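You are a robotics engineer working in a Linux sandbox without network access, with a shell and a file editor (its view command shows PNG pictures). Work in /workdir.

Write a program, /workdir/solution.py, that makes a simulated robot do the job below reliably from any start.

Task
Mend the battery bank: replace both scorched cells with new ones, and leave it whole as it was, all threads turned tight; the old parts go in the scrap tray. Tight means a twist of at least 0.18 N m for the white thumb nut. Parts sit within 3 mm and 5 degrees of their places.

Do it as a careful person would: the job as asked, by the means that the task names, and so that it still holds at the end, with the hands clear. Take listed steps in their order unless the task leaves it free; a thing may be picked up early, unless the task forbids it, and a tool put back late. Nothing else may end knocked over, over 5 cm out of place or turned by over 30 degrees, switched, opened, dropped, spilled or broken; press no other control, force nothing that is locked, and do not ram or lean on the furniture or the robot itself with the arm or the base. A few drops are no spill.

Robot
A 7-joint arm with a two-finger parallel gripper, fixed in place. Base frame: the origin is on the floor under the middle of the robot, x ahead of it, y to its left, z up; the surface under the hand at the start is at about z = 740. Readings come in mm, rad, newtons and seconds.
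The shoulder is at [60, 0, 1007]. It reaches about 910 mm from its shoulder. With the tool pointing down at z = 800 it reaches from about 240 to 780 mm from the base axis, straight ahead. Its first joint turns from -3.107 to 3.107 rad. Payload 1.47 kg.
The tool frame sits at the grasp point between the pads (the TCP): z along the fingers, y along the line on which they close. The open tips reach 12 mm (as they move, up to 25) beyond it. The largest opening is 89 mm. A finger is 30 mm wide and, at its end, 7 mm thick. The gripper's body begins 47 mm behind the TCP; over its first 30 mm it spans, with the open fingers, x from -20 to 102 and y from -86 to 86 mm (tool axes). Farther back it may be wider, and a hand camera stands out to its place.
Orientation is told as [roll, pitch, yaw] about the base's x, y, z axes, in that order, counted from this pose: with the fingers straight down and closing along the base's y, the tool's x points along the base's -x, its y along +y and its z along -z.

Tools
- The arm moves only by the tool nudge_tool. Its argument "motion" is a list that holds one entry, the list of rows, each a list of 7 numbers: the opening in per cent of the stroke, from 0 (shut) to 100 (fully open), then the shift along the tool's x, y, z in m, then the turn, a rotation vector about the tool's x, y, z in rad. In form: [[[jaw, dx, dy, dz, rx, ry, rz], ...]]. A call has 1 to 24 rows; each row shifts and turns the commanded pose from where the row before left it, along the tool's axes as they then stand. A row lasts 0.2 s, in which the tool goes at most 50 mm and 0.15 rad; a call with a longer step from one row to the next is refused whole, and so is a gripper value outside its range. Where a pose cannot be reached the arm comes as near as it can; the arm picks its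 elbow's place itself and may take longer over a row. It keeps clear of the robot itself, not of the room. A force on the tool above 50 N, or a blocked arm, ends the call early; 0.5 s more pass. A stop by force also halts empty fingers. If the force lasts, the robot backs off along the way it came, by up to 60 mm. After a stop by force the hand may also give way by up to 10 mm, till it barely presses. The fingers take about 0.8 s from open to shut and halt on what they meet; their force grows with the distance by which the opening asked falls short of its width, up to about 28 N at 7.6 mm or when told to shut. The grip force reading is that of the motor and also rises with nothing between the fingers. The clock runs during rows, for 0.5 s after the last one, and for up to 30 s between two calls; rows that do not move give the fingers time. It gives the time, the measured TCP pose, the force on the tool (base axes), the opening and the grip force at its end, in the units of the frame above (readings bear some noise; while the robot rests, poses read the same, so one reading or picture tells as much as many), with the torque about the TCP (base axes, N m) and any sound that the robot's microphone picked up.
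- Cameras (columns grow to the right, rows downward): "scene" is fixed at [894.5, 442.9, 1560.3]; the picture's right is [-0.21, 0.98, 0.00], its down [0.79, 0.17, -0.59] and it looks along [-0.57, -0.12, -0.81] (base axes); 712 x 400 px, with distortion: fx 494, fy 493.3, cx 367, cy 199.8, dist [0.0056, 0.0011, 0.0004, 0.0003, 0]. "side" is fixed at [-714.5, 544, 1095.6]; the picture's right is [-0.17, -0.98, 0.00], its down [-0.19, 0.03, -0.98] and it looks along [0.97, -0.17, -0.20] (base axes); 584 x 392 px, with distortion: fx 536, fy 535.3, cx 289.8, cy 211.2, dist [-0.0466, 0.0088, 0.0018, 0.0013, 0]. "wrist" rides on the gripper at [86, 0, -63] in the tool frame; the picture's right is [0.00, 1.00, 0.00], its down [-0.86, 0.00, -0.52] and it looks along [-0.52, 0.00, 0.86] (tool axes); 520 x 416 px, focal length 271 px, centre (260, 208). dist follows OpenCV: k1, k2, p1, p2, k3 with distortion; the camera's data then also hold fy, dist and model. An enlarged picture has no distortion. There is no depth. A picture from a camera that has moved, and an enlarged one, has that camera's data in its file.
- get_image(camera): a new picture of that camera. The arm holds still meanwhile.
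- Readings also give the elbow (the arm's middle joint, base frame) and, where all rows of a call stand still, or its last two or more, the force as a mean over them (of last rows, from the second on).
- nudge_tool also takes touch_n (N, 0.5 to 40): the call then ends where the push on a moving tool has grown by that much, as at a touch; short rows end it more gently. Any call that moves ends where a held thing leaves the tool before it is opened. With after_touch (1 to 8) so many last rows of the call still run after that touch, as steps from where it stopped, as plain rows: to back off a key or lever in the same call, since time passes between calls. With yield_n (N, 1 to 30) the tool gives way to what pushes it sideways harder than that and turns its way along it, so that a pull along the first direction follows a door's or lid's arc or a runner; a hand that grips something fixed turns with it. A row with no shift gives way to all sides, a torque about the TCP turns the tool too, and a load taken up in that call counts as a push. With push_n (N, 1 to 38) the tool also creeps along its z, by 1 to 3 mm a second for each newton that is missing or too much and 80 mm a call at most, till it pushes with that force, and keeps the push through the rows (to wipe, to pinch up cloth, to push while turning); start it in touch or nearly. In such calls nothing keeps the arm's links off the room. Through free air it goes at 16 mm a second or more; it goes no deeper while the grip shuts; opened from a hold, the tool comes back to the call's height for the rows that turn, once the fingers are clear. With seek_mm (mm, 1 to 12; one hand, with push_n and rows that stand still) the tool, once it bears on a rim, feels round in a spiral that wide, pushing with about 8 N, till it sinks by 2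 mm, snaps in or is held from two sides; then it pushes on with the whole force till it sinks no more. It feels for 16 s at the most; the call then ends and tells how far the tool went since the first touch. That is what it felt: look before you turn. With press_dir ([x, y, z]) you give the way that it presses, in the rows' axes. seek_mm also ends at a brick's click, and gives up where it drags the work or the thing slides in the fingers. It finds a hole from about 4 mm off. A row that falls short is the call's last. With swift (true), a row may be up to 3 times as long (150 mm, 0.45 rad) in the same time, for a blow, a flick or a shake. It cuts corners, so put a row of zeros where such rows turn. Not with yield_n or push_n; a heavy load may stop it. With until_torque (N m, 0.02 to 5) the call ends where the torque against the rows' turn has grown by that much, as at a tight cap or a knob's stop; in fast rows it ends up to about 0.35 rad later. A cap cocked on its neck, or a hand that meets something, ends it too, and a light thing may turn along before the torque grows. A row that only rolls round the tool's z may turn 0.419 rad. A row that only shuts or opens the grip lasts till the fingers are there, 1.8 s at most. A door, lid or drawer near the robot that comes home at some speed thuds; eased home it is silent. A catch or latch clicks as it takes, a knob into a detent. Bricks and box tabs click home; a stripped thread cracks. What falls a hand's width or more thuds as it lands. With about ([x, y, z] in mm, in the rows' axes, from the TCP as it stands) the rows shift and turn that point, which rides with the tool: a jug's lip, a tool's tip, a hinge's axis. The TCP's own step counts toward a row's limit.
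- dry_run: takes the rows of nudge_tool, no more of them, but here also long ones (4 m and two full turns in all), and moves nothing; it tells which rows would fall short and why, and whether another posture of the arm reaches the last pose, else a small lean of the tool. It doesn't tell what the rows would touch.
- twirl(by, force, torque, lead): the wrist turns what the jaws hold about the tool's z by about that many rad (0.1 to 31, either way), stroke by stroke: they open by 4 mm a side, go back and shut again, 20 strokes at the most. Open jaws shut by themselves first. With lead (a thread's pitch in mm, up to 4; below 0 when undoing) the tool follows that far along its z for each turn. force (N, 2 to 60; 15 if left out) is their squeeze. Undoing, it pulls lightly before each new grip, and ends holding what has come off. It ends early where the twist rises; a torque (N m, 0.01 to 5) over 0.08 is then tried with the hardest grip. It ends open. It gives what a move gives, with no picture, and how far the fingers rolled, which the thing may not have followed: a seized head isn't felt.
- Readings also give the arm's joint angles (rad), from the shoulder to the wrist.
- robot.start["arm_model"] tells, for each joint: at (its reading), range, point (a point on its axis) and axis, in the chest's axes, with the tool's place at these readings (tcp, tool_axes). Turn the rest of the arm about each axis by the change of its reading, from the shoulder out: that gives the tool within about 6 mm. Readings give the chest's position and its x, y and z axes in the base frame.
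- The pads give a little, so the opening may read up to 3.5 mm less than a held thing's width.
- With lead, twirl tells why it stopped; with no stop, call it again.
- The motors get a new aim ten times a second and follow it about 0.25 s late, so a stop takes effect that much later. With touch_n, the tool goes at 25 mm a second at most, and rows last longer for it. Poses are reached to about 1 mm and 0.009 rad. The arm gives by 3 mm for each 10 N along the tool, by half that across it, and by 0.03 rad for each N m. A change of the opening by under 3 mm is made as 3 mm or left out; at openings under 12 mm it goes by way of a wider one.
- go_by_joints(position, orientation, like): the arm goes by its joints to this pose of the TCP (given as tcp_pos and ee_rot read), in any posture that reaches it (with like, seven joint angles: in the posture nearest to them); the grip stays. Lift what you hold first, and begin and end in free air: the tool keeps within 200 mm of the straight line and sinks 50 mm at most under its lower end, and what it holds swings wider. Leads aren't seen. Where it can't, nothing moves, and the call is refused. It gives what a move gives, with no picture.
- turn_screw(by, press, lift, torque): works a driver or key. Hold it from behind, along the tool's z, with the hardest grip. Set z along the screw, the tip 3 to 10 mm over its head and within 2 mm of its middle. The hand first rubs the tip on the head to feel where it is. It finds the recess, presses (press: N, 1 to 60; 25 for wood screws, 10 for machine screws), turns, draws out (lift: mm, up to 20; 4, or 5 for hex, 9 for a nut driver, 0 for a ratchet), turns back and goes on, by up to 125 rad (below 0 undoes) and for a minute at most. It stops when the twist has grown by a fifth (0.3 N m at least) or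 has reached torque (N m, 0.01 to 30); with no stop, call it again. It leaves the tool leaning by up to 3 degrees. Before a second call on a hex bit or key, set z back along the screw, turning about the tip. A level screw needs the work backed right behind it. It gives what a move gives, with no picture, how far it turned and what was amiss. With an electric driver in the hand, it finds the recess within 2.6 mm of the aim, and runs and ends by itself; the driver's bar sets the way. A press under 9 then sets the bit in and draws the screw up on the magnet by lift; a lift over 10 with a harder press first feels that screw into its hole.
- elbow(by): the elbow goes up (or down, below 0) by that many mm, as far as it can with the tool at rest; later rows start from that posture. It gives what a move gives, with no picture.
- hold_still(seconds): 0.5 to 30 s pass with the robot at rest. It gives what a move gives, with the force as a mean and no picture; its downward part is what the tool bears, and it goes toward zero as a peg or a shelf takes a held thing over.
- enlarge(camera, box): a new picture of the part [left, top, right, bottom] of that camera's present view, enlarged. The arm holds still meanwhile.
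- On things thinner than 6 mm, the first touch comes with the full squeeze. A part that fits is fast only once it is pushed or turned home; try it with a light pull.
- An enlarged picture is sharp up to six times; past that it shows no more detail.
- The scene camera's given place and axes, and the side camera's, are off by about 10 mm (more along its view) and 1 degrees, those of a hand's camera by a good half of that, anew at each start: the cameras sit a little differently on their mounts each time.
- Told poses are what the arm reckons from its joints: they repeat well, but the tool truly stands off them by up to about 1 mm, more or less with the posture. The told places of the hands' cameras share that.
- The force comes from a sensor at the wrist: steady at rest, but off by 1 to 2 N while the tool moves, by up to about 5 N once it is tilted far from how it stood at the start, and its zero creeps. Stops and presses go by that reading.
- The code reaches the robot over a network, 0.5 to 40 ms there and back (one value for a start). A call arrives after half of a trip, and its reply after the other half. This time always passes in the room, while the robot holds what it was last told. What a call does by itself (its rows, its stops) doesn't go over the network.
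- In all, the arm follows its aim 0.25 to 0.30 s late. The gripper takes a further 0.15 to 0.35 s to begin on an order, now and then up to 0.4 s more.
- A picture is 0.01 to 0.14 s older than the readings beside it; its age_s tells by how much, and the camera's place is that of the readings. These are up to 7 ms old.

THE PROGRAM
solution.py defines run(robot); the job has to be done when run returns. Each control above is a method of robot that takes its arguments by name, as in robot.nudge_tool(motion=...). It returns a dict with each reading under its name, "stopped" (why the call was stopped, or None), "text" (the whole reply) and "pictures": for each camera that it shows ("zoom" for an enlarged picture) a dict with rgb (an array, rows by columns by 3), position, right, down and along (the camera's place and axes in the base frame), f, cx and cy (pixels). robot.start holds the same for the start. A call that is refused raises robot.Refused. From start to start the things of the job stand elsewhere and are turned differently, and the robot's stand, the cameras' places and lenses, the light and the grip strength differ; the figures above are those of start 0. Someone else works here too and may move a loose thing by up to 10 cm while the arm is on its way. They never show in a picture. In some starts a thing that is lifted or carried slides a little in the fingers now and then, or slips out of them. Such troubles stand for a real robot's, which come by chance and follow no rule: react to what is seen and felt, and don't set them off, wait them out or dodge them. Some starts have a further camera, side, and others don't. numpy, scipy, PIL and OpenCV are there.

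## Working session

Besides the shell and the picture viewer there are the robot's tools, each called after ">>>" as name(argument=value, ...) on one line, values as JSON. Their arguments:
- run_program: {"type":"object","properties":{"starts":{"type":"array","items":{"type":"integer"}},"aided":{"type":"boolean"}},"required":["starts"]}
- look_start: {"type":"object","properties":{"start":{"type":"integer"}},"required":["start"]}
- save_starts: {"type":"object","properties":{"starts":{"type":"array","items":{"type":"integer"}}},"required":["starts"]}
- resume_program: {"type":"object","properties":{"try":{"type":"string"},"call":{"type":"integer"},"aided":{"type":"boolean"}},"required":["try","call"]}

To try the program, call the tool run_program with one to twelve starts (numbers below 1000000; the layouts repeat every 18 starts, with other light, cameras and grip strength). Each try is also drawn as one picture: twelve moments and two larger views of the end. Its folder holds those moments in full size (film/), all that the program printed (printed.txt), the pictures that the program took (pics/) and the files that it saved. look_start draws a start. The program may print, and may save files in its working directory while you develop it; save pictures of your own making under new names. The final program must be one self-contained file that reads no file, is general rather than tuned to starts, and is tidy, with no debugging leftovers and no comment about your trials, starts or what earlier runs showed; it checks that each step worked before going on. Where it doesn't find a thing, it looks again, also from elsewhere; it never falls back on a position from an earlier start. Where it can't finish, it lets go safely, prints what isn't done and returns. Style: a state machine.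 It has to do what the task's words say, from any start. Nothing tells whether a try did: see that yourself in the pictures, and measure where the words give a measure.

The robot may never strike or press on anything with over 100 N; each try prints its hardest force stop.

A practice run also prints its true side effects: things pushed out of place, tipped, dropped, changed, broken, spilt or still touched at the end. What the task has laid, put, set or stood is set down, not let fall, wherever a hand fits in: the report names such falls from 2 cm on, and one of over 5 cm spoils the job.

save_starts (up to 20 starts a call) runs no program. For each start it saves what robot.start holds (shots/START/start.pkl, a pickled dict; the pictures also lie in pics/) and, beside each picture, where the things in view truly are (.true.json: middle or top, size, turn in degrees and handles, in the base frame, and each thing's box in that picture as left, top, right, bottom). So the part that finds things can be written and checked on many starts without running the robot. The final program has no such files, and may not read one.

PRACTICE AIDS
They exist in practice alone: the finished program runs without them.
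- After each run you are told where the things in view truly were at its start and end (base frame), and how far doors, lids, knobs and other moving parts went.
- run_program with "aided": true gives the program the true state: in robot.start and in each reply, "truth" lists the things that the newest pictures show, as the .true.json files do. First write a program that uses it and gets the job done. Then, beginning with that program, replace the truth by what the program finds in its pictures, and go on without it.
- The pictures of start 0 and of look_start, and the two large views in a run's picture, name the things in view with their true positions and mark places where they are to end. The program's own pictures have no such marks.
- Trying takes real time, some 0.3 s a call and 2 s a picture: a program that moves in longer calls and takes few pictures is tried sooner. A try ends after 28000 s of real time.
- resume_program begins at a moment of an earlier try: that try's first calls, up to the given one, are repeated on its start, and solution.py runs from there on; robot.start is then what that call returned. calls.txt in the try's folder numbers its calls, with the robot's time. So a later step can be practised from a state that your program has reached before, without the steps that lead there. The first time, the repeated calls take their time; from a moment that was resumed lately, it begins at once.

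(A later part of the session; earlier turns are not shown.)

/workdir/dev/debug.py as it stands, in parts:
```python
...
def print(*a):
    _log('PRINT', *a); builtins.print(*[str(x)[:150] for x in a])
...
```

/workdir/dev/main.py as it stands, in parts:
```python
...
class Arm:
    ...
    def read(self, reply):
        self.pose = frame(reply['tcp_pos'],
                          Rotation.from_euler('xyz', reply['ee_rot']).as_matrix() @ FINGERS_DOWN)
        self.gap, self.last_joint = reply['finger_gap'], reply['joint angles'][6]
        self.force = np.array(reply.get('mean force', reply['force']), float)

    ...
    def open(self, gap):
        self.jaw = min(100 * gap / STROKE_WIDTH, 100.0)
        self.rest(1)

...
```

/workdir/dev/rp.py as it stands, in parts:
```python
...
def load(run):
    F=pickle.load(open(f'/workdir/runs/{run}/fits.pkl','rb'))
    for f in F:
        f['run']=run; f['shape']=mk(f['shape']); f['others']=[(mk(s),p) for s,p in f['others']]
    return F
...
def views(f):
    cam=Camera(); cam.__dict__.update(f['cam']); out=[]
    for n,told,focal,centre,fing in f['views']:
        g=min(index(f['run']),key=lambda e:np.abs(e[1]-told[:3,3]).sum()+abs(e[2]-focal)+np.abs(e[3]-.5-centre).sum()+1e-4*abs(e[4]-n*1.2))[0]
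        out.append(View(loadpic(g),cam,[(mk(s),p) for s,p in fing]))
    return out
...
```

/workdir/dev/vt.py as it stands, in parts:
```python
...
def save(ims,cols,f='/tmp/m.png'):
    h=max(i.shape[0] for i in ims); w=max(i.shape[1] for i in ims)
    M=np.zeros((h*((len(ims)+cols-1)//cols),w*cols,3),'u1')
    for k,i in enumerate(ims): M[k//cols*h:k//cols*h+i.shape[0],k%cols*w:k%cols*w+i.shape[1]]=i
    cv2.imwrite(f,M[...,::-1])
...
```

>>> run_program(starts=[20,21,23,25,27,28,31,32,33,35,19,22], aided=true)

```text
start 20: the program ran to its end; ended at 719 s after 512 calls; force stops 0; side effects: none; picture: runs/022_start20/film.png
truly, at the start (base frame, mm): blue cell middle [307.0, 470.0, 798.0], turned -45.0 degrees; blue cell middle [441.0, 460.0, 772.0], turned -27.0 degrees; blue cell middle [344.0, 433.0, 798.0], turned -45.0 degrees; blue cell middle [362.0, 414.0, 798.0], turned -45.0 degrees; blue cell middle [614.0, 330.0, 772.0], turned 178.0 degrees; blue cell middle [399.0, 378.0, 798.0], turned -45.0 degrees; orange contact lid middle [353.0, 424.0, 844.0], turned -45.0 degrees; white thumb nut middle [284.0, 493.0, 846.0], turned -45.0 degrees; white thumb nut middle [422.0, 354.0, 846.0], turned -45.0 degrees; scorched cell middle [325.0, 451.0, 798.0], turned -45.0 degrees; scorched cell middle [380.0, 396.0, 798.0], turned -45.0 degrees; scrap tray top [197.0, 579.0, 744.0], turned -45.0 degrees; cell holder middle [508.0, 268.0, 750.0], turned -45.0 degrees; battery bank case middle [353.0, 424.0, 795.0], turned -45.0 degrees
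truly, at the end (base frame, mm): blue cell middle [306.0, 468.0, 798.0], turned -46.0 degrees; blue cell middle [379.0, 394.0, 798.0], turned -28.0 degrees; blue cell middle [342.0, 431.0, 798.0], turned -46.0 degrees; blue cell middle [361.0, 413.0, 798.0], turned -46.0 degrees; blue cell middle [325.0, 449.0, 798.0], turned 178.0 degrees; blue cell middle [397.0, 375.0, 798.0], turned -46.0 degrees; orange contact lid middle [351.0, 421.0, 844.0], turned -46.0 degrees; white thumb nut middle [283.0, 492.0, 846.0], turned -87.0 degrees; white thumb nut middle [420.0, 352.0, 846.0], turned -66.0 degrees; scorched cell middle [208.0, 539.0, 776.0], turned -46.0 degrees; scorched cell middle [191.0, 557.0, 776.0], turned -46.0 degrees; scrap tray top [197.0, 579.0, 744.0], turned -45.0 degrees; cell holder middle [508.0, 268.0, 750.0], turned -45.0 degrees; battery bank case middle [351.0, 422.0, 795.0], turned -46.0 degrees; leaflet middle [491.0, 622.0, 873.0], turned -50.0 degrees
The battery bank is mended.

start 21: the program ran to its end; ended at 794 s after 540 calls; force stops 0; side effects: none; picture: runs/022_start21/film.png
truly, at the start (base frame, mm): blue cell middle [749.0, 65.0, 798.0], turned -90.0 degrees; blue cell middle [647.0, -62.0, 772.0], turned 144.0 degrees; blue cell middle [749.0, 13.0, 798.0], turned -90.0 degrees; blue cell middle [749.0, -13.0, 798.0], turned -90.0 degrees; blue cell middle [873.0, -162.0, 772.0], turned 130.0 degrees; blue cell middle [749.0, -65.0, 798.0], turned -90.0 degrees; orange contact lid middle [749.0, 0.0, 844.0], turned -90.0 degrees; white thumb nut middle [749.0, 98.0, 846.0], turned -90.0 degrees; white thumb nut middle [749.0, -98.0, 846.0], turned -90.0 degrees; scorched cell middle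 [749.0, 39.0, 798.0], turned -90.0 degrees; scorched cell middle [749.0, -39.0, 798.0], turned -90.0 degrees; scrap tray top [749.0, 220.0, 744.0], turned -90.0 degrees; battery bank case middle [749.0, 0.0, 795.0], turned -90.0 degrees; cell holder middle [749.0, -220.0, 750.0], turned -90.0 degrees
truly, at the end (base frame, mm): blue cell middle [743.0, 64.0, 798.0], turned -89.0 degrees; blue cell middle [745.0, -41.0, 798.0], turned 145.0 degrees; blue cell middle [744.0, 12.0, 798.0], turned -89.0 degrees; blue cell middle [744.0, -14.0, 798.0], turned -89.0 degrees; blue cell middle [743.0, 38.0, 798.0], turned 160.0 degrees; blue cell middle [745.0, -66.0, 798.0], turned -89.0 degrees; orange contact lid middle [745.0, -1.0, 844.0], turned -89.0 degrees; white thumb nut middle [742.0, 97.0, 846.0], turned -121.0 degrees; white thumb nut middle [746.0, -99.0, 846.0], turned -105.0 degrees; scorched cell middle [729.0, 186.0, 776.0], turned -96.0 degrees; scorched cell middle [730.0, 208.0, 776.0], turned -90.0 degrees; scrap tray top [749.0, 220.0, 744.0], turned -90.0 degrees; cell holder middle [749.0, -220.0, 750.0], turned -90.0 degrees; battery bank case middle [744.0, -1.0, 795.0], turned -89.0 degrees
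fit_nut: the thumb nut does not sit in its place
The battery bank is mended.

start 23: the program ran to its end; ended at 787 s after 543 calls; force stops 0; side effects: none; picture: runs/022_start23/film.png
truly, at the start (base frame, mm): blue cell middle [342.0, 576.0, 798.0], turned -45.0 degrees; blue cell middle [683.0, 466.0, 772.0], turned 179.0 degrees; blue cell middle [379.0, 539.0, 798.0], turned -45.0 degrees; blue cell middle [397.0, 520.0, 798.0], turned -45.0 degrees; blue cell middle [590.0, 502.0, 772.0], turned -173.0 degrees; blue cell middle [434.0, 484.0, 798.0], turned -45.0 degrees; orange contact lid middle [388.0, 530.0, 844.0], turned -45.0 degrees; white thumb nut middle [319.0, 599.0, 846.0], turned -45.0 degrees; white thumb nut middle [458.0, 460.0, 846.0], turned -45.0 degrees; scorched cell middle [361.0, 557.0, 798.0], turned -45.0 degrees; scorched cell middle [416.0, 502.0, 798.0], turned -45.0 degrees; scrap tray top [233.0, 685.0, 744.0], turned -45.0 degrees; scrap tray middle [233.0, 685.0, 755.0], turned -45.0 degrees; white patch lead middle [12.0, 737.0, 742.0]; battery bank case middle [388.0, 530.0, 795.0], turned -45.0 degrees; yellow patch lead middle [89.0, 815.0, 742.0]
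truly, at the end (base frame, mm): blue cell middle [341.0, 575.0, 798.0], turned -45.0 degrees; blue cell middle [360.0, 556.0, 798.0], turned 148.0 degrees; blue cell middle [378.0, 538.0, 798.0], turned -45.0 degrees; blue cell middle [397.0, 520.0, 798.0], turned -45.0 degrees; blue cell middle [415.0, 501.0, 798.0], turned 124.0 degrees; blue cell middle [434.0, 483.0, 798.0], turned -45.0 degrees; orange contact lid middle [388.0, 529.0, 844.0], turned -45.0 degrees; white thumb nut middle [318.0, 598.0, 846.0], turned -87.0 degrees; white thumb nut middle [457.0, 460.0, 846.0], turned -74.0 degrees; scorched cell middle [244.0, 645.0, 776.0], turned -44.0 degrees; scorched cell middle [228.0, 662.0, 776.0], turned -45.0 degrees; scrap tray top [233.0, 685.0, 744.0], turned -45.0 degrees; cell holder middle [544.0, 374.0, 750.0], turned -45.0 degrees; battery bank case middle [387.0, 529.0, 795.0], turned -45.0 degrees
The battery bank is mended.

start 25: the program ran to its end; ended at 710 s after 507 calls; force stops 0; side effects: none; picture: runs/022_start25/film.png
truly, at the start (base frame, mm): blue cell middle [342.0, 434.0, 798.0], turned -45.0 degrees; blue cell middle [321.0, 233.0, 772.0], turned 170.0 degrees; blue cell middle [379.0, 397.0, 798.0], turned -45.0 degrees; blue cell middle [397.0, 379.0, 798.0], turned -45.0 degrees; blue cell middle [487.0, 143.0, 772.0], turned -118.0 degrees; blue cell middle [434.0, 342.0, 798.0], turned -45.0 degrees; orange contact lid middle [388.0, 388.0, 844.0], turned -45.0 degrees; white thumb nut middle [319.0, 457.0, 846.0], turned -45.0 degrees; white thumb nut middle [458.0, 319.0, 846.0], turned -45.0 degrees; scorched cell middle [361.0, 416.0, 798.0], turned -45.0 degrees; scorched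 cell middle [416.0, 361.0, 798.0], turned -45.0 degrees; scrap tray top [233.0, 544.0, 744.0], turned -45.0 degrees; white patch lead middle [12.0, 596.0, 742.0]; white plug middle [-76.0, 653.0, 746.0], turned -135.0 degrees; scrap tray middle [233.0, 544.0, 755.0], turned -45.0 degrees; white plug middle [-46.0, 682.0, 746.0], turned 45.0 degrees
truly, at the end (base frame, mm): blue cell middle [340.0, 432.0, 798.0], turned -45.0 degrees; blue cell middle [414.0, 359.0, 798.0], turned 168.0 degrees; blue cell middle [377.0, 396.0, 798.0], turned -45.0 degrees; blue cell middle [396.0, 377.0, 798.0], turned -45.0 degrees; blue cell middle [359.0, 414.0, 798.0], turned -118.0 degrees; blue cell middle [432.0, 341.0, 798.0], turned -45.0 degrees; orange contact lid middle [386.0, 386.0, 844.0], turned -45.0 degrees; white thumb nut middle [317.0, 456.0, 846.0], turned -81.0 degrees; white thumb nut middle [456.0, 317.0, 846.0], turned -51.0 degrees; scorched cell middle [244.0, 504.0, 776.0], turned -45.0 degrees; scorched cell middle [228.0, 519.0, 776.0], turned -45.0 degrees; scrap tray top [233.0, 544.0, 744.0], turned -45.0 degrees; cell holder middle [544.0, 233.0, 750.0], turned -45.0 degrees; battery bank case middle [386.0, 387.0, 795.0], turned -45.0 degrees; leaflet middle [600.0, 533.0, 873.0], turned -47.0 degrees
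The battery bank is mended.

start 27: the program ran to its end; ended at 899 s after 685 calls; force stops 0; side effects: none; picture: runs/022_start27/film.png
truly, at the start (base frame, mm): blue cell middle [549.0, 165.0, 798.0], turned -90.0 degrees; blue cell middle [410.0, -137.0, 772.0], turned 62.0 degrees; blue cell middle [549.0, 113.0, 798.0], turned -90.0 degrees; blue cell middle [549.0, 87.0, 798.0], turned -90.0 degrees; blue cell middle [667.0, -134.0, 772.0], turned -162.0 degrees; blue cell middle [549.0, 35.0, 798.0], turned -90.0 degrees; orange contact lid middle [549.0, 100.0, 844.0], turned -90.0 degrees; white thumb nut middle [549.0, 198.0, 846.0], turned -90.0 degrees; white thumb nut middle [549.0, 2.0, 846.0], turned -90.0 degrees; scorched cell middle [549.0, 139.0, 798.0], turned -90.0 degrees; scorched cell middle [549.0, 61.0, 798.0], turned -90.0 degrees; scrap tray top [549.0, 320.0, 744.0], turned -90.0 degrees; battery bank case middle [549.0, 100.0, 795.0], turned -90.0 degrees
truly, at the end (base frame, mm): blue cell middle [548.0, 165.0, 798.0], turned -90.0 degrees; blue cell middle [548.0, 61.0, 798.0], turned 62.0 degrees; blue cell middle [548.0, 113.0, 798.0], turned -90.0 degrees; blue cell middle [548.0, 87.0, 798.0], turned -90.0 degrees; blue cell middle [549.0, 139.0, 798.0], turned -163.0 degrees; blue cell middle [548.0, 35.0, 798.0], turned -90.0 degrees; orange contact lid middle [549.0, 101.0, 844.0], turned -90.0 degrees; white thumb nut middle [548.0, 198.0, 846.0], turned -136.0 degrees; white thumb nut middle [548.0, 2.0, 846.0], turned -115.0 degrees; scorched cell middle [529.0, 286.0, 776.0], turned -90.0 degrees; scorched cell middle [529.0, 308.0, 776.0], turned -90.0 degrees; scrap tray top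 [549.0, 320.0, 744.0], turned -90.0 degrees; cell holder middle [549.0, -120.0, 750.0], turned -90.0 degrees; battery bank case middle [548.0, 100.0, 795.0], turned -90.0 degrees; leaflet middle [792.0, 147.0, 873.0], turned -71.0 degrees
scrap_cell: the hand cannot get at the scorched cell
scrap_cell: the hand cannot get at the scorched cell
finish: a scorched cell is nowhere to be seen
scrap_cell: the hand cannot get at the scorched cell
The job is not finished: scorched cells not in the tray (1).

start 28: the program ran to its end; ended at 714 s after 508 calls; force stops 0; side effects: none; picture: runs/022_start28/film.png
truly, at the start (base frame, mm): blue cell middle [342.0, 505.0, 798.0], turned -45.0 degrees; blue cell middle [550.0, 448.0, 772.0], turned -78.0 degrees; blue cell middle [379.0, 468.0, 798.0], turned -45.0 degrees; blue cell middle [397.0, 450.0, 798.0], turned -45.0 degrees; blue cell middle [460.0, 297.0, 772.0], turned -63.0 degrees; blue cell middle [434.0, 413.0, 798.0], turned -45.0 degrees; orange contact lid middle [388.0, 459.0, 844.0], turned -45.0 degrees; white thumb nut middle [319.0, 528.0, 846.0], turned -45.0 degrees; white thumb nut middle [458.0, 390.0, 846.0], turned -45.0 degrees; scorched cell middle [361.0, 486.0, 798.0], turned -45.0 degrees; scorched cell middle [416.0, 431.0, 798.0], turned -45.0 degrees; scrap tray top [233.0, 614.0, 744.0], turned -45.0 degrees; cell holder middle [544.0, 303.0, 750.0], turned -45.0 degrees
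truly, at the end (base frame, mm): blue cell middle [342.0, 505.0, 798.0], turned -45.0 degrees; blue cell middle [361.0, 486.0, 798.0], turned -78.0 degrees; blue cell middle [379.0, 468.0, 798.0], turned -45.0 degrees; blue cell middle [397.0, 449.0, 798.0], turned -45.0 degrees; blue cell middle [416.0, 431.0, 798.0], turned -62.0 degrees; blue cell middle [434.0, 413.0, 798.0], turned -45.0 degrees; orange contact lid middle [388.0, 459.0, 844.0], turned -45.0 degrees; white thumb nut middle [319.0, 528.0, 846.0], turned -85.0 degrees; white thumb nut middle [457.0, 389.0, 846.0], turned -70.0 degrees; scorched cell middle [244.0, 575.0, 776.0], turned -45.0 degrees; scorched cell middle [228.0, 591.0, 776.0], turned -45.0 degrees; scrap tray top [233.0, 614.0, 744.0], turned -45.0 degrees; cell holder middle [544.0, 303.0, 750.0], turned -45.0 degrees; battery bank case middle [388.0, 459.0, 795.0], turned -45.0 degrees; leaflet middle [558.0, 649.0, 873.0], turned -49.0 degrees
The battery bank is mended.

start 31: the program ran to its end; ended at 749 s after 516 calls; force stops 0; side effects: none; picture: runs/022_start31/film.png
truly, at the start (base frame, mm): blue cell middle [342.0, 505.0, 798.0], turned -45.0 degrees; blue cell middle [597.0, 332.0, 772.0], turned -36.0 degrees; blue cell middle [379.0, 468.0, 798.0], turned -45.0 degrees; blue cell middle [397.0, 450.0, 798.0], turned -45.0 degrees; blue cell middle [357.0, 351.0, 772.0], turned -94.0 degrees; blue cell middle [434.0, 413.0, 798.0], turned -45.0 degrees; orange contact lid middle [388.0, 459.0, 844.0], turned -45.0 degrees; white thumb nut middle [319.0, 528.0, 846.0], turned -45.0 degrees; white thumb nut middle [458.0, 390.0, 846.0], turned -45.0 degrees; scorched cell middle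 [361.0, 486.0, 798.0], turned -45.0 degrees; scorched cell middle [416.0, 431.0, 798.0], turned -45.0 degrees; scrap tray top [233.0, 614.0, 744.0], turned -45.0 degrees
truly, at the end (base frame, mm): blue cell middle [342.0, 504.0, 798.0], turned -45.0 degrees; blue cell middle [360.0, 485.0, 798.0], turned -36.0 degrees; blue cell middle [378.0, 467.0, 798.0], turned -45.0 degrees; blue cell middle [397.0, 449.0, 798.0], turned -45.0 degrees; blue cell middle [415.0, 430.0, 798.0], turned -94.0 degrees; blue cell middle [433.0, 412.0, 798.0], turned -45.0 degrees; orange contact lid middle [388.0, 458.0, 844.0], turned -45.0 degrees; white thumb nut middle [319.0, 528.0, 846.0], turned -84.0 degrees; white thumb nut middle [456.0, 388.0, 846.0], turned -68.0 degrees; scorched cell middle [243.0, 575.0, 776.0], turned -45.0 degrees; scorched cell middle [228.0, 591.0, 776.0], turned -45.0 degrees; scrap tray top [233.0, 614.0, 744.0], turned -45.0 degrees; cell holder middle [544.0, 303.0, 750.0], turned -45.0 degrees; battery bank case middle [388.0, 458.0, 795.0], turned -45.0 degrees
The battery bank is mended.

start 32: the program ran to its end; ended at 821 s after 568 calls; force stops 0; side effects: none; picture: runs/022_start32/film.png
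truly, at the start (base frame, mm): blue cell middle [413.0, 576.0, 798.0], turned -45.0 degrees; blue cell middle [610.0, 465.0, 772.0], turned 135.0 degrees; blue cell middle [450.0, 539.0, 798.0], turned -45.0 degrees; blue cell middle [468.0, 520.0, 798.0], turned -45.0 degrees; blue cell middle [682.0, 327.0, 772.0], turned 85.0 degrees; blue cell middle [505.0, 484.0, 798.0], turned -45.0 degrees; orange contact lid middle [459.0, 530.0, 844.0], turned -45.0 degrees; white thumb nut middle [390.0, 599.0, 846.0], turned -45.0 degrees; white thumb nut middle [528.0, 460.0, 846.0], turned -45.0 degrees; scorched cell middle [431.0, 557.0, 798.0], turned -45.0 degrees; scorched cell middle [486.0, 502.0, 798.0], turned -45.0 degrees; scrap tray top [303.0, 685.0, 744.0], turned -45.0 degrees; cell holder middle [614.0, 374.0, 750.0], turned -45.0 degrees; battery bank case middle [459.0, 530.0, 795.0], turned -45.0 degrees
truly, at the end (base frame, mm): blue cell middle [411.0, 575.0, 798.0], turned -45.0 degrees; blue cell middle [430.0, 556.0, 798.0], turned 76.0 degrees; blue cell middle [448.0, 538.0, 798.0], turned -45.0 degrees; blue cell middle [467.0, 520.0, 798.0], turned -45.0 degrees; blue cell middle [486.0, 501.0, 798.0], turned 26.0 degrees; blue cell middle [504.0, 483.0, 798.0], turned -45.0 degrees; orange contact lid middle [458.0, 529.0, 844.0], turned -45.0 degrees; white thumb nut middle [388.0, 598.0, 846.0], turned -83.0 degrees; white thumb nut middle [527.0, 460.0, 846.0], turned -71.0 degrees; scorched cell middle [298.0, 663.0, 776.0], turned -45.0 degrees; scorched cell middle [314.0, 646.0, 776.0], turned -45.0 degrees; scrap tray top [303.0, 685.0, 744.0], turned -45.0 degrees; cell holder middle [614.0, 374.0, 750.0], turned -45.0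 degrees; battery bank case middle [458.0, 529.0, 795.0], turned -45.0 degrees; leaflet middle [676.0, 633.0, 873.0], turned -58.0 degrees
lift_lid: the lid slipped out of the fingers
The battery bank is mended.

start 33: the program ran to its end; ended at 476 s after 362 calls; force stops 0; side effects: none; picture: runs/022_start33/film.png
truly, at the start (base frame, mm): blue cell middle [307.0, 540.0, 798.0], turned -45.0 degrees; blue cell middle [233.0, 408.0, 772.0], turned -62.0 degrees; blue cell middle [344.0, 503.0, 798.0], turned -45.0 degrees; blue cell middle [362.0, 485.0, 798.0], turned -45.0 degrees; blue cell middle [553.0, 469.0, 772.0], turned 64.0 degrees; blue cell middle [399.0, 448.0, 798.0], turned -45.0 degrees; orange contact lid middle [353.0, 494.0, 844.0], turned -45.0 degrees; white thumb nut middle [284.0, 564.0, 846.0], turned -45.0 degrees; white thumb nut middle [422.0, 425.0, 846.0], turned -45.0 degrees; scorched cell middle [325.0, 522.0, 798.0], turned -45.0 degrees; scorched cell middle [380.0, 467.0, 798.0], turned -45.0 degrees; scrap tray top [197.0, 650.0, 744.0], turned -45.0 degrees; cell holder middle [508.0, 339.0, 750.0], turned -45.0 degrees
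truly, at the end (base frame, mm): blue cell middle [307.0, 540.0, 798.0], turned -45.0 degrees; blue cell middle [326.0, 521.0, 798.0], turned -62.0 degrees; blue cell middle [343.0, 503.0, 798.0], turned -45.0 degrees; blue cell middle [362.0, 485.0, 798.0], turned -45.0 degrees; blue cell middle [485.0, 396.0, 749.0], turned -38.0 degrees; blue cell middle [399.0, 448.0, 798.0], turned -45.0 degrees; orange contact lid middle [329.0, 384.0, 753.0], turned -45.0 degrees; white thumb nut middle [172.0, 526.0, 747.0], turned -69.0 degrees; white thumb nut middle [495.0, 233.0, 747.0], turned -51.0 degrees; scorched cell middle [192.0, 626.0, 776.0], turned -45.0 degrees; scorched cell middle [208.0, 610.0, 776.0], turned -57.0 degrees; scrap tray top [197.0, 650.0, 744.0], turned -45.0 degrees; cell holder middle [508.0, 338.0, 750.0], turned -45.0 degrees; battery bank case middle [353.0, 494.0, 795.0], turned -45.0 degrees; leaflet middle [477.0, 751.0, 873.0], turned -40.0 degrees; scrap tray middle [197.0, 650.0, 755.0], turned -45.0 degrees
fit_cell: a move was stopped: stopped in row 6: the held thing left the tool; the commanded pose is now the measured one
fit_cell: the fingers met something on the way to the new cell
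fit_cell: the fingers met something on the way to the new cell
fit_cell: the fingers met something on the way to the new cell
The job is not finished: new cells not in the bank (1), lid not on (1), nuts not tightened (2).

start 35: the program ran to its end; ended at 757 s after 532 calls; force stops 0; side effects: none; picture: runs/022_start35/film.png
truly, at the start (base frame, mm): blue cell middle [699.0, 115.0, 798.0], turned -90.0 degrees; blue cell middle [632.0, -196.0, 772.0], turned 148.0 degrees; blue cell middle [699.0, 63.0, 798.0], turned -90.0 degrees; blue cell middle [699.0, 37.0, 798.0], turned -90.0 degrees; blue cell middle [874.0, 94.0, 772.0], turned 99.0 degrees; blue cell middle [699.0, -15.0, 798.0], turned -90.0 degrees; orange contact lid middle [699.0, 50.0, 844.0], turned -90.0 degrees; white thumb nut middle [699.0, 148.0, 846.0], turned -90.0 degrees; white thumb nut middle [699.0, -48.0, 846.0], turned -90.0 degrees; scorched cell middle [699.0, 89.0, 798.0], turned -90.0 degrees; scorched cell middle [699.0, 11.0, 798.0], turned -90.0 degrees; scrap tray top [699.0, 270.0, 744.0], turned -90.0 degrees
truly, at the end (base frame, mm): blue cell middle [698.0, 115.0, 798.0], turned -90.0 degrees; blue cell middle [698.0, 11.0, 798.0], turned 148.0 degrees; blue cell middle [698.0, 63.0, 798.0], turned -90.0 degrees; blue cell middle [698.0, 37.0, 798.0], turned -90.0 degrees; blue cell middle [699.0, 89.0, 798.0], turned 82.0 degrees; blue cell middle [698.0, -15.0, 798.0], turned -90.0 degrees; orange contact lid middle [699.0, 50.0, 844.0], turned -90.0 degrees; white thumb nut middle [698.0, 148.0, 846.0], turned -159.0 degrees; white thumb nut middle [698.0, -48.0, 846.0], turned -109.0 degrees; scorched cell middle [679.0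, 235.0, 776.0], turned -90.0 degrees; scorched cell middle [679.0, 258.0, 776.0], turned -90.0 degrees; scrap tray top [699.0, 270.0, 744.0], turned -90.0 degrees; cell holder middle [699.0, -170.0, 750.0], turned -90.0 degrees; battery bank case middle [698.0, 50.0, 795.0], turned -90.0 degrees; leaflet middle [1020.0, 29.0, 873.0], turned -96.0 degrees
The battery bank is mended.

start 19: the program ran to its end; ended at 732 s after 518 calls; force stops 0; side effects: none; picture: runs/022_start19/film.png
truly, at the start (base frame, mm): blue cell middle [448.0, 399.0, 798.0], turned -45.0 degrees; blue cell middle [619.0, 270.0, 772.0], turned 28.0 degrees; blue cell middle [485.0, 362.0, 798.0], turned -45.0 degrees; blue cell middle [503.0, 344.0, 798.0], turned -45.0 degrees; blue cell middle [524.0, 443.0, 772.0], turned -27.0 degrees; blue cell middle [540.0, 307.0, 798.0], turned -45.0 degrees; orange contact lid middle [494.0, 353.0, 844.0], turned -45.0 degrees; white thumb nut middle [425.0, 422.0, 846.0], turned -45.0 degrees; white thumb nut middle [564.0, 284.0, 846.0], turned -45.0 degrees; scorched cell middle [467.0, 380.0, 798.0], turned -45.0 degrees; scorched cell middle [522.0, 325.0, 798.0], turned -45.0 degrees; scrap tray top [339.0, 508.0, 744.0], turned -45.0 degrees; white patch lead middle [118.0, 560.0, 742.0]; white plug middle [30.0, 617.0, 746.0], turned -135.0 degrees; white plug middle [60.0, 647.0, 746.0], turned 45.0 degrees; yellow patch lead middle [195.0, 638.0, 742.0]
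truly, at the end (base frame, mm): blue cell middle [447.0, 397.0, 798.0], turned -45.0 degrees; blue cell middle [521.0, 323.0, 798.0], turned 28.0 degrees; blue cell middle [484.0, 360.0, 798.0], turned -45.0 degrees; blue cell middle [502.0, 342.0, 798.0], turned -45.0 degrees; blue cell middle [465.0, 379.0, 798.0], turned -34.0 degrees; blue cell middle [539.0, 305.0, 798.0], turned -45.0 degrees; orange contact lid middle [492.0, 351.0, 844.0], turned -45.0 degrees; white thumb nut middle [424.0, 421.0, 846.0], turned -73.0 degrees; white thumb nut middle [562.0, 282.0, 846.0], turned -51.0 degrees; scorched cell middle [349.0, 470.0, 776.0], turned -55.0 degrees; scorched cell middle [334.0, 485.0, 776.0], turned -45.0 degrees; scrap tray top [339.0, 508.0, 744.0], turned -45.0 degrees; cell holder middle [650.0, 197.0, 750.0], turned -45.0 degrees; battery bank case middle [493.0, 351.0, 795.0], turned -45.0 degrees; leaflet middle [641.0, 571.0, 873.0], turned -45.0 degrees
The battery bank is mended.

start 22: the program ran to its end; ended at 739 s after 502 calls; force stops 0; side effects: none; picture: runs/022_start22/film.png
truly, at the start (base frame, mm): blue cell middle [342.0, 505.0, 798.0], turned -45.0 degrees; blue cell middle [588.0, 178.0, 772.0], turned 42.0 degrees; blue cell middle [379.0, 468.0, 798.0], turned -45.0 degrees; blue cell middle [397.0, 450.0, 798.0], turned -45.0 degrees; blue cell middle [634.0, 266.0, 772.0], turned -26.0 degrees; blue cell middle [434.0, 413.0, 798.0], turned -45.0 degrees; orange contact lid middle [388.0, 459.0, 844.0], turned -45.0 degrees; white thumb nut middle [319.0, 528.0, 846.0], turned -45.0 degrees; white thumb nut middle [458.0, 390.0, 846.0], turned -45.0 degrees; scorched cell middle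 [361.0, 486.0, 798.0], turned -45.0 degrees; scorched cell middle [416.0, 431.0, 798.0], turned -45.0 degrees; scrap tray top [278.0, 619.0, 744.0], turned -137.0 degrees; battery bank case middle [388.0, 459.0, 795.0], turned -45.0 degrees; scrap tray middle [278.0, 619.0, 755.0], turned -137.0 degrees
truly, at the end (base frame, mm): blue cell middle [339.0, 501.0, 798.0], turned -45.0 degrees; blue cell middle [413.0, 428.0, 798.0], turned 41.0 degrees; blue cell middle [376.0, 465.0, 798.0], turned -45.0 degrees; blue cell middle [394.0, 446.0, 798.0], turned -45.0 degrees; blue cell middle [357.0, 482.0, 798.0], turned -26.0 degrees; blue cell middle [431.0, 410.0, 798.0], turned -45.0 degrees; orange contact lid middle [384.0, 455.0, 844.0], turned -45.0 degrees; white thumb nut middle [315.0, 524.0, 846.0], turned -84.0 degrees; white thumb nut middle [455.0, 387.0, 846.0], turned -67.0 degrees; scorched cell middle [265.0, 579.0, 776.0], turned -45.0 degrees; scorched cell middle [243.0, 603.0, 776.0], turned -45.0 degrees; scrap tray top [278.0, 619.0, 744.0], turned -137.0 degrees; cell holder middle [544.0, 303.0, 750.0], turned -45.0 degrees; battery bank case middle [385.0, 455.0, 795.0], turned -45.0 degrees; leaflet middle [575.0, 657.0, 873.0], turned -47.0 degrees
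The battery bank is mended.
```

```bash
cd /workdir/runs; echo 27; sed -n '/^finish/,$p' 022_start27/log.txt | grep -E "scorched|PRINT|survey" | head -22 | cut -c1-150; echo 21; grep -B8 "PRINT fit_nut" 022_start21/log.txt | cut -c1-150; echo 32; grep -B12 -A6 "PRINT lift_lid" 022_start32/log.txt | cut -c1-190; sed -n '/PRINT lift_lid/,$p' 022_start32/log.txt | grep "lid q" | head -5 | cut -c1-150;  echo 33; grep -B7 -A3 "PRINT fit_cell: a move" 022_start33/log.txt | cut -c1-190;
```

```text
27
survey #492 t725
 FIT#499 is_still_there scorched cell q0.43 at[-182.2,-18.2,4.0] tilt0.0 d[1.5,1.8,0.0] ERR[3.9,3.3,1.1] ttilt 0
 FIT#500 is_still_there scorched cell q0.66 at[-206.9,-19.8,4.0] tilt0.0 d[-0.4,-0.4,0.0] ERR[1.2,1.9,1.1] ttilt 0
 FIT#504 fits scorched cell q0.65 at[-62.5,-27.5,35.0] tilt90.0 d[-0.6,-0.4,0.0] ERR[156.1,-5.8,-0.4] ttilt 0
 FIT#504 fits scorched cell q0.68 at[1.9,-27.2,35.0] tilt90.0 d[1.2,-0.4,0.0] ERR[155.5,-5.8,-0.4] ttilt 0
 FIT#504 fits scorched cell q0.25 at[-18.2,-26.8,26.5] tilt0.0 d[-0.3,0.4,0.0] ERR[167.8,-5.2,23.6] ttilt 0
pick #504 t733 scorched cell
PRINT scrap_cell: the hand cannot get at the scorched cell
survey #505 t736
 FIT#512 is_still_there scorched cell q0.60 at[-206.9,-19.9,4.0] tilt0.0 d[0.0,-0.0,0.0] ERR[1.1,1.7,1.1] ttilt 0
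 FIT#522 is_still_there scorched cell q0.33 at[1.8,-29.5,35.0] tilt90.0 d[-0.2,-2.3,0.0] ERR[155.3,-8.1,-0.4] ttilt 0
 FIT#523 fits scorched cell q0.44 at[200.4,3.6,9.0] tilt90.0 d[-0.8,0.2,0.0] ERR[418.9,25.1,-26.4] ttilt 0
 FIT#523 fits scorched cell q0.35 at[250.9,3.5,9.0] tilt90.0 d[0.5,0.0,0.0] ERR[404.4,25.0,-26.4] ttilt 0
 FIT#523 fits scorched cell q0.35 at[250.8,3.4,9.0] tilt90.0 d[0.7,0.2,0.0] ERR[404.3,25.0,-26.4] ttilt 0
 FIT#523 fits scorched cell q0.27 at[182.1,3.5,9.0] tilt90.0 d[0.6,0.2,0.0] ERR[400.6,25.2,-26.4] ttilt 0
 FIT#523 fits scorched cell q0.30 at[208.7,4.7,0.5] tilt0.0 d[-0.5,-0.1,0.0] ERR[394.7,26.2,-2.4] ttilt 0
 FIT#523 fits scorched cell q0.26 at[208.5,5.0,0.5] tilt0.0 d[-0.5,0.0,0.0] ERR[394.5,26.5,-2.4] ttilt 0
 FIT#524 fits scorched cell q0.44 at[54.4,162.1,9.0] tilt90.0 d[-0.2,0.3,0.0] ERR[271.2,194.0,-26.4] ttilt 0
 FIT#524 fits scorched cell q0.36 at[120.4,184.5,9.0] tilt90.0 d[-0.0,0.3,0.0] ERR[275.6,195.6,-26.4] ttilt 0
 FIT#525 fits scorched cell q0.35 at[-167.1,-26.5,0.5] tilt0.0 d[-0.0,0.5,0.0] ERR[18.9,-5.0,-2.4] ttilt 0
 FIT#525 fits scorched cell q0.44 at[-159.9,-52.6,9.0] tilt90.0 d[-6.4,-0.1,0.0] ERR[26.0,1.5,-26.4] ttilt 0
 FIT#526 fits scorched cell q0.28 at[9.3,-29.9,26.5] tilt0.0 d[0.3,-0.3,0.0] ERR[195.3,-8.4,23.6] ttilt 0
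21
 FIT#356 refine_held thumb nut q0.88 at[-97.6,0.4,109.4] tilt0.0 d[-0.0,0.2,1.6] ERR[-1.1,0.4,0.1] ttilt 0
  #357 t513 n3 push_n=8.0 seek_mm=3 p[-97.2,-5.9,131.5] q7 -1.07 F[6.1,-1.9,6.9] Mz0.03 gap25.2  the tool went since the first touch: [-5.5, -0.8, -0.
 FIT#358 refine_held thumb nut q0.87 at[-96.0,-5.3,104.5] tilt0.9 d[-0.1,0.1,-0.1] ERR[-0.6,0.6,0.2] ttilt 0
 FIT#358 refine_held thumb nut q0.87 at[-95.9,-5.3,104.4] tilt0.9 d[0.0,0.1,-0.2] ERR[-0.5,0.6,0.1] ttilt 0
  #359 t515 n1  p[-97.2,-5.8,131.5] q7 -1.08 F[-1.0,0.2,0.2] Mz0.01 gap39.3  
  #360 t516 n3  p[-99.2,-8.9,170.6] q7 -1.09 F[-0.9,0.5,0.0] Mz0.01 gap39.3  
  #361 t517 n1  p[-98.1,-6.2,175.6] q7 -1.11 F[-0.9,0.4,-0.1] Mz0.01 gap39.3  
 FIT#362 confirm thumb nut q0.00 at[-97.9,-0.0,104.8] tilt0.0 d[0.1,-0.0,0.3] ERR[-2.5,6.0,0.5] ttilt 0
PRINT fit_nut: the thumb nut does not sit in its place
32
lift_lid #187 t283
pick #187 t283 lid
  #188 t284 n1  p[149.7,-85.5,72.0] q7 -1.49 F[-0.1,-0.3,0.1] Mz0.00 gap27.7  
  #189 t285 n2  p[149.9,-84.8,128.6] q7 -1.52 F[-0.1,-0.1,0.1] Mz0.00 gap27.7  
  #190 t287 n6  p[-33.9,0.1,172.1] q7 -1.23 F[0.1,-0.5,0.3] Mz0.01 gap27.7  
  #191 t288 n1  p[-35.4,-0.3,172.9] q7 -1.24 F[-0.1,-0.2,0.1] Mz0.00 gap27.7  
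 FIT#192 is_still_there battery bank q0.81 at[0.7,-0.2,0.0] tilt0.0 d[0.7,-0.2,0.0] ERR[-0.8,0.1,0.2] ttilt 0 dyaw 0.1
  #193 t289 n2  p[-1.0,0.5,173.1] q7 -1.29 F[-0.2,0.0,0.1] Mz0.00 gap27.7  
  #194 t290 n1  p[-0.4,0.2,173.4] q7 -1.28 F[0.0,0.0,0.3] Mz-0.01 gap27.7  
  #195 t293 n12 touch_n=4.0 p[0.4,0.2,125.7] q7 -1.26 F[0.0,0.1,0.1] Mz0.00 gap27.7  
  #196 t294 n1  p[0.4,0.2,125.7] q7 -1.26 F[0.0,-0.1,0.3] Mz0.01 gap14.1  
  #197 t296 n7 touch_n=6.0 p[0.2,0.2,147.6] q7 -1.27 F[0.1,-0.1,0.2] Mz0.00 gap0.0 the held thing left the tool 
PRINT lift_lid: the lid slipped out of the fingers
recover #197 t296
  #198 t297 n1  p[0.2,0.1,147.6] q7 -1.27 F[0.0,0.0,0.0] Mz-0.01 gap14.1  
  #199 t300 n12 touch_n=8.0 p[0.5,0.2,193.6] q7 -1.29 F[0.0,-0.1,0.0] Mz0.00 gap14.1  
survey #199 t300
  #200 t303 n13  p[-110.5,-31.4,311.0] q7 0.58 F[0.3,-0.3,-0.1] Mz0.02 gap14.1  
  #201 t304 n1  p[-110.4,-31.1,311.3] q7 0.58 F[0.0,-0.2,-0.1] Mz0.00 gap14.1  
 FIT#215 fits lid q0.81 at[0.7,0.4,91.0] tilt0.0 d[0.2,0.2,0.0] ERR[-0.8,-0.2,0.2] ttilt 0 dyaw -0.3
 FIT#366 is_still_there lid q0.95 at[0.1,-125.2,0.0] tilt0.0 d[-0.7,-0.7,0.0] ERR[-0.7,-0.9,0.2] ttilt 0 dyaw 0.1
 FIT#376 refine_held lid q0.98 at[0.4,-79.6,140.0] tilt0.0 d[0.0,-0.0,-0.1] ERR[-0.6,-0.2,0.2] ttilt 0 dyaw -0.3
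 FIT#376 refine_held lid q0.98 at[0.5,-79.6,139.8] tilt0.1 d[0.0,-0.1,-0.3] ERR[-0.6,-0.2,-0.0] ttilt 0 dyaw -0.3
 FIT#381 refine_held lid q0.98 at[-0.3,0.5,90.8] tilt0.3 d[-0.0,0.1,-0.2] ERR[-0.8,-0.1,-0.0] ttilt 0 dyaw 0.2
33
  #284 t394 n1  p[158.5,123.6,120.6] q7 -1.55 F[0.2,0.3,-0.1] Mz-0.01 gap31.9  
  #285 t398 n18 touch_n=4.0 p[159.0,123.9,50.3] q7 -1.56 F[-0.1,0.2,0.0] Mz-0.01 gap31.9  
  #286 t400 n1  p[159.1,123.8,51.6] q7 -1.56 F[0.3,0.3,0.1] Mz-0.01 gap18.2  
  #287 t402 n7 touch_n=6.0 p[159.1,123.6,75.9] q7 -1.56 F[0.0,0.1,-0.4] Mz0.00 gap18.2  
insert #287 t402
  #288 t403 n2  p[159.2,123.6,101.3] q7 -1.56 F[-0.1,0.0,-0.6] Mz-0.01 gap18.2  
  #289 t405 n9  p[158.8,-4.6,100.8] q7 -1.57 F[0.3,0.4,0.0] Mz-0.01 gap0.0 the held thing left the tool 
PRINT fit_cell: a move was stopped: stopped in row 6: the held thing left the tool; the commanded pose is now the measured one
recover #289 t405
  #290 t406 n1  p[158.8,-4.5,101.0] q7 -1.57 F[0.1,0.5,0.0] Mz-0.01 gap14.1  
  #291 t409 n12 touch_n=8.0 p[158.9,-4.6,146.3] q7 -1.57 F[0.1,0.0,0.0] Mz-0.01 gap14.1  
```

View /workdir/runs/022_start33/film.png

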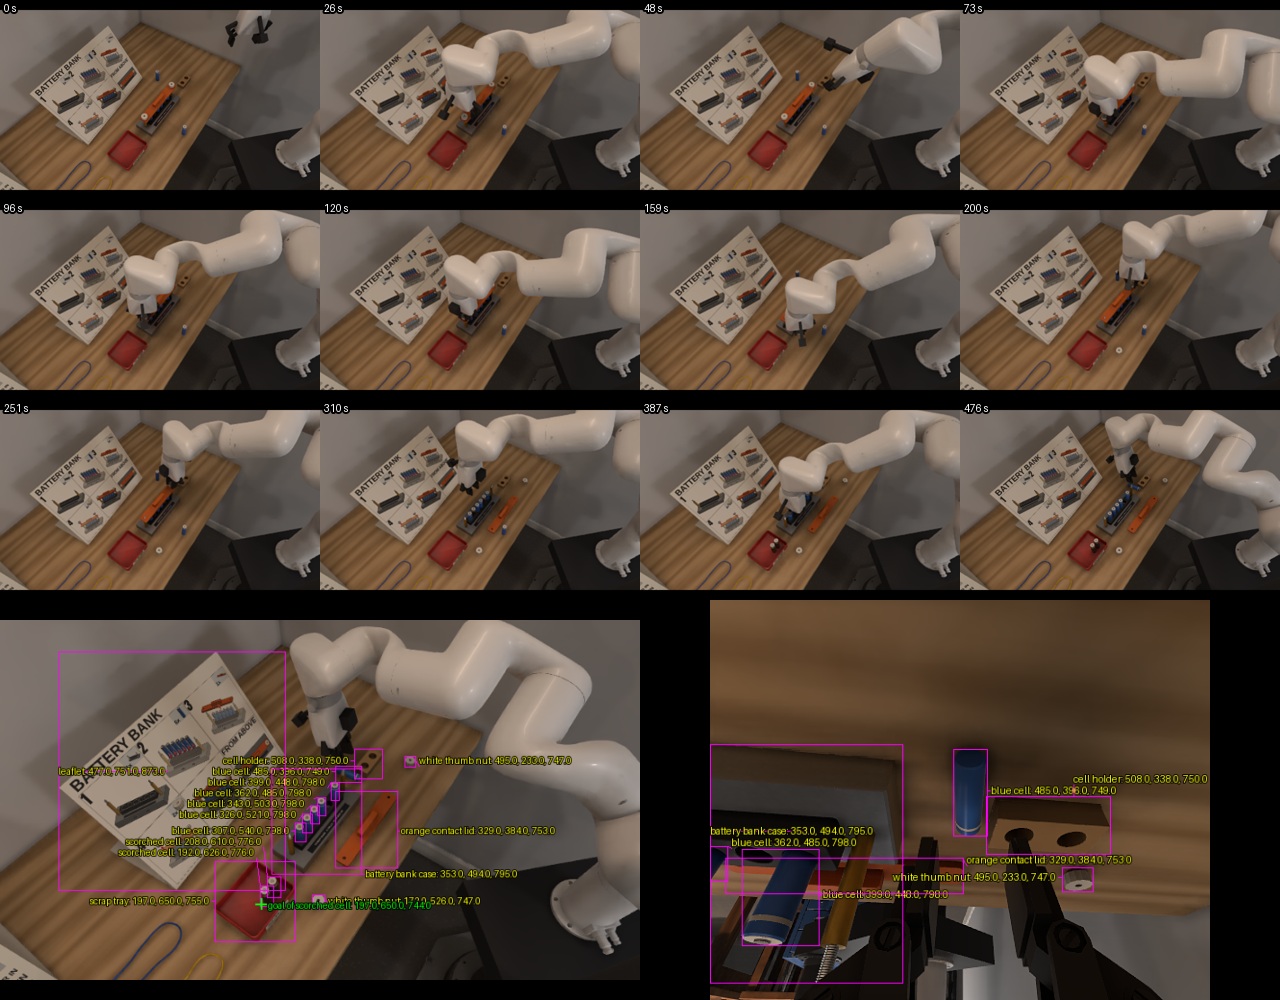

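```bash
cd /workdir/dev; grep -h "scorched cell q" ../runs/022_start27/log.txt | head -5 | cut -c1-80; python3 - <<'E'
exec(open('rp.py').read().split("if __name__")[0])
F=load('022_start27'); fs=[f for f in F if f['name']=='scorched cell']
sel=[fs[0],[f for f in fs if f['caller']=='is_still_there'][0]]+[max((f for f in fs if f['n']==n),key=lambda f:f['q']) for n in (499,504,523)]
F=load('022_start33'); sel.append([f for f in F if f['name']=='new cell' and f['caller']=='is_still_there'][-1])
ims=[np.clip(views(f)[-1].rgb*1.6,0,255).astype('u1') for f in sel]; save(ims,3)
for f in glob.glob('/workdir/shots/*/pics/*.true.json'):
    t=[t for t in json.load(open(f))['things'] if t['name'] in('cell holder','leaflet')]
    if len(t)==2: print(t); break
E
```

```text
 FIT#224 refine_held scorched cell q0.64 at[-183.7,-18.2,53.6] tilt0.1 d[0.1,0.5
 FIT#224 refine_held scorched cell q0.64 at[-183.7,-18.2,53.6] tilt0.1 d[0.0,0.5
 FIT#230 is_still_there scorched cell q0.76 at[-185.9,-19.7,4.0] tilt0.0 d[-0.2,
 FIT#248 refine_held scorched cell q0.49 at[-209.2,-18.9,53.9] tilt0.4 d[-0.1,0.
 FIT#248 refine_held scorched cell q0.43 at[-209.2,-18.9,43.8] tilt0.4 d[-0.0,0.
[{'name': 'cell holder', 'centre': [508.0, 268.0, 750.0], 'size': [76.0, 36.0, 20.0], 'yaw': -45.0, 'tilt': 0, 'foot_top_z': [740.0, 760.0], 'box': [204, 162, 256, 214]}, {'name': 'leaflet', 'centre': [491.0, 622.0, 873.0], 'size': [420.0, 193.0, 265.0], 'yaw': -50.0, 'tilt': 0, 'foot_top_z': [740.0, 1005.0], 'box': [314, 81, 520, 406]}]
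```

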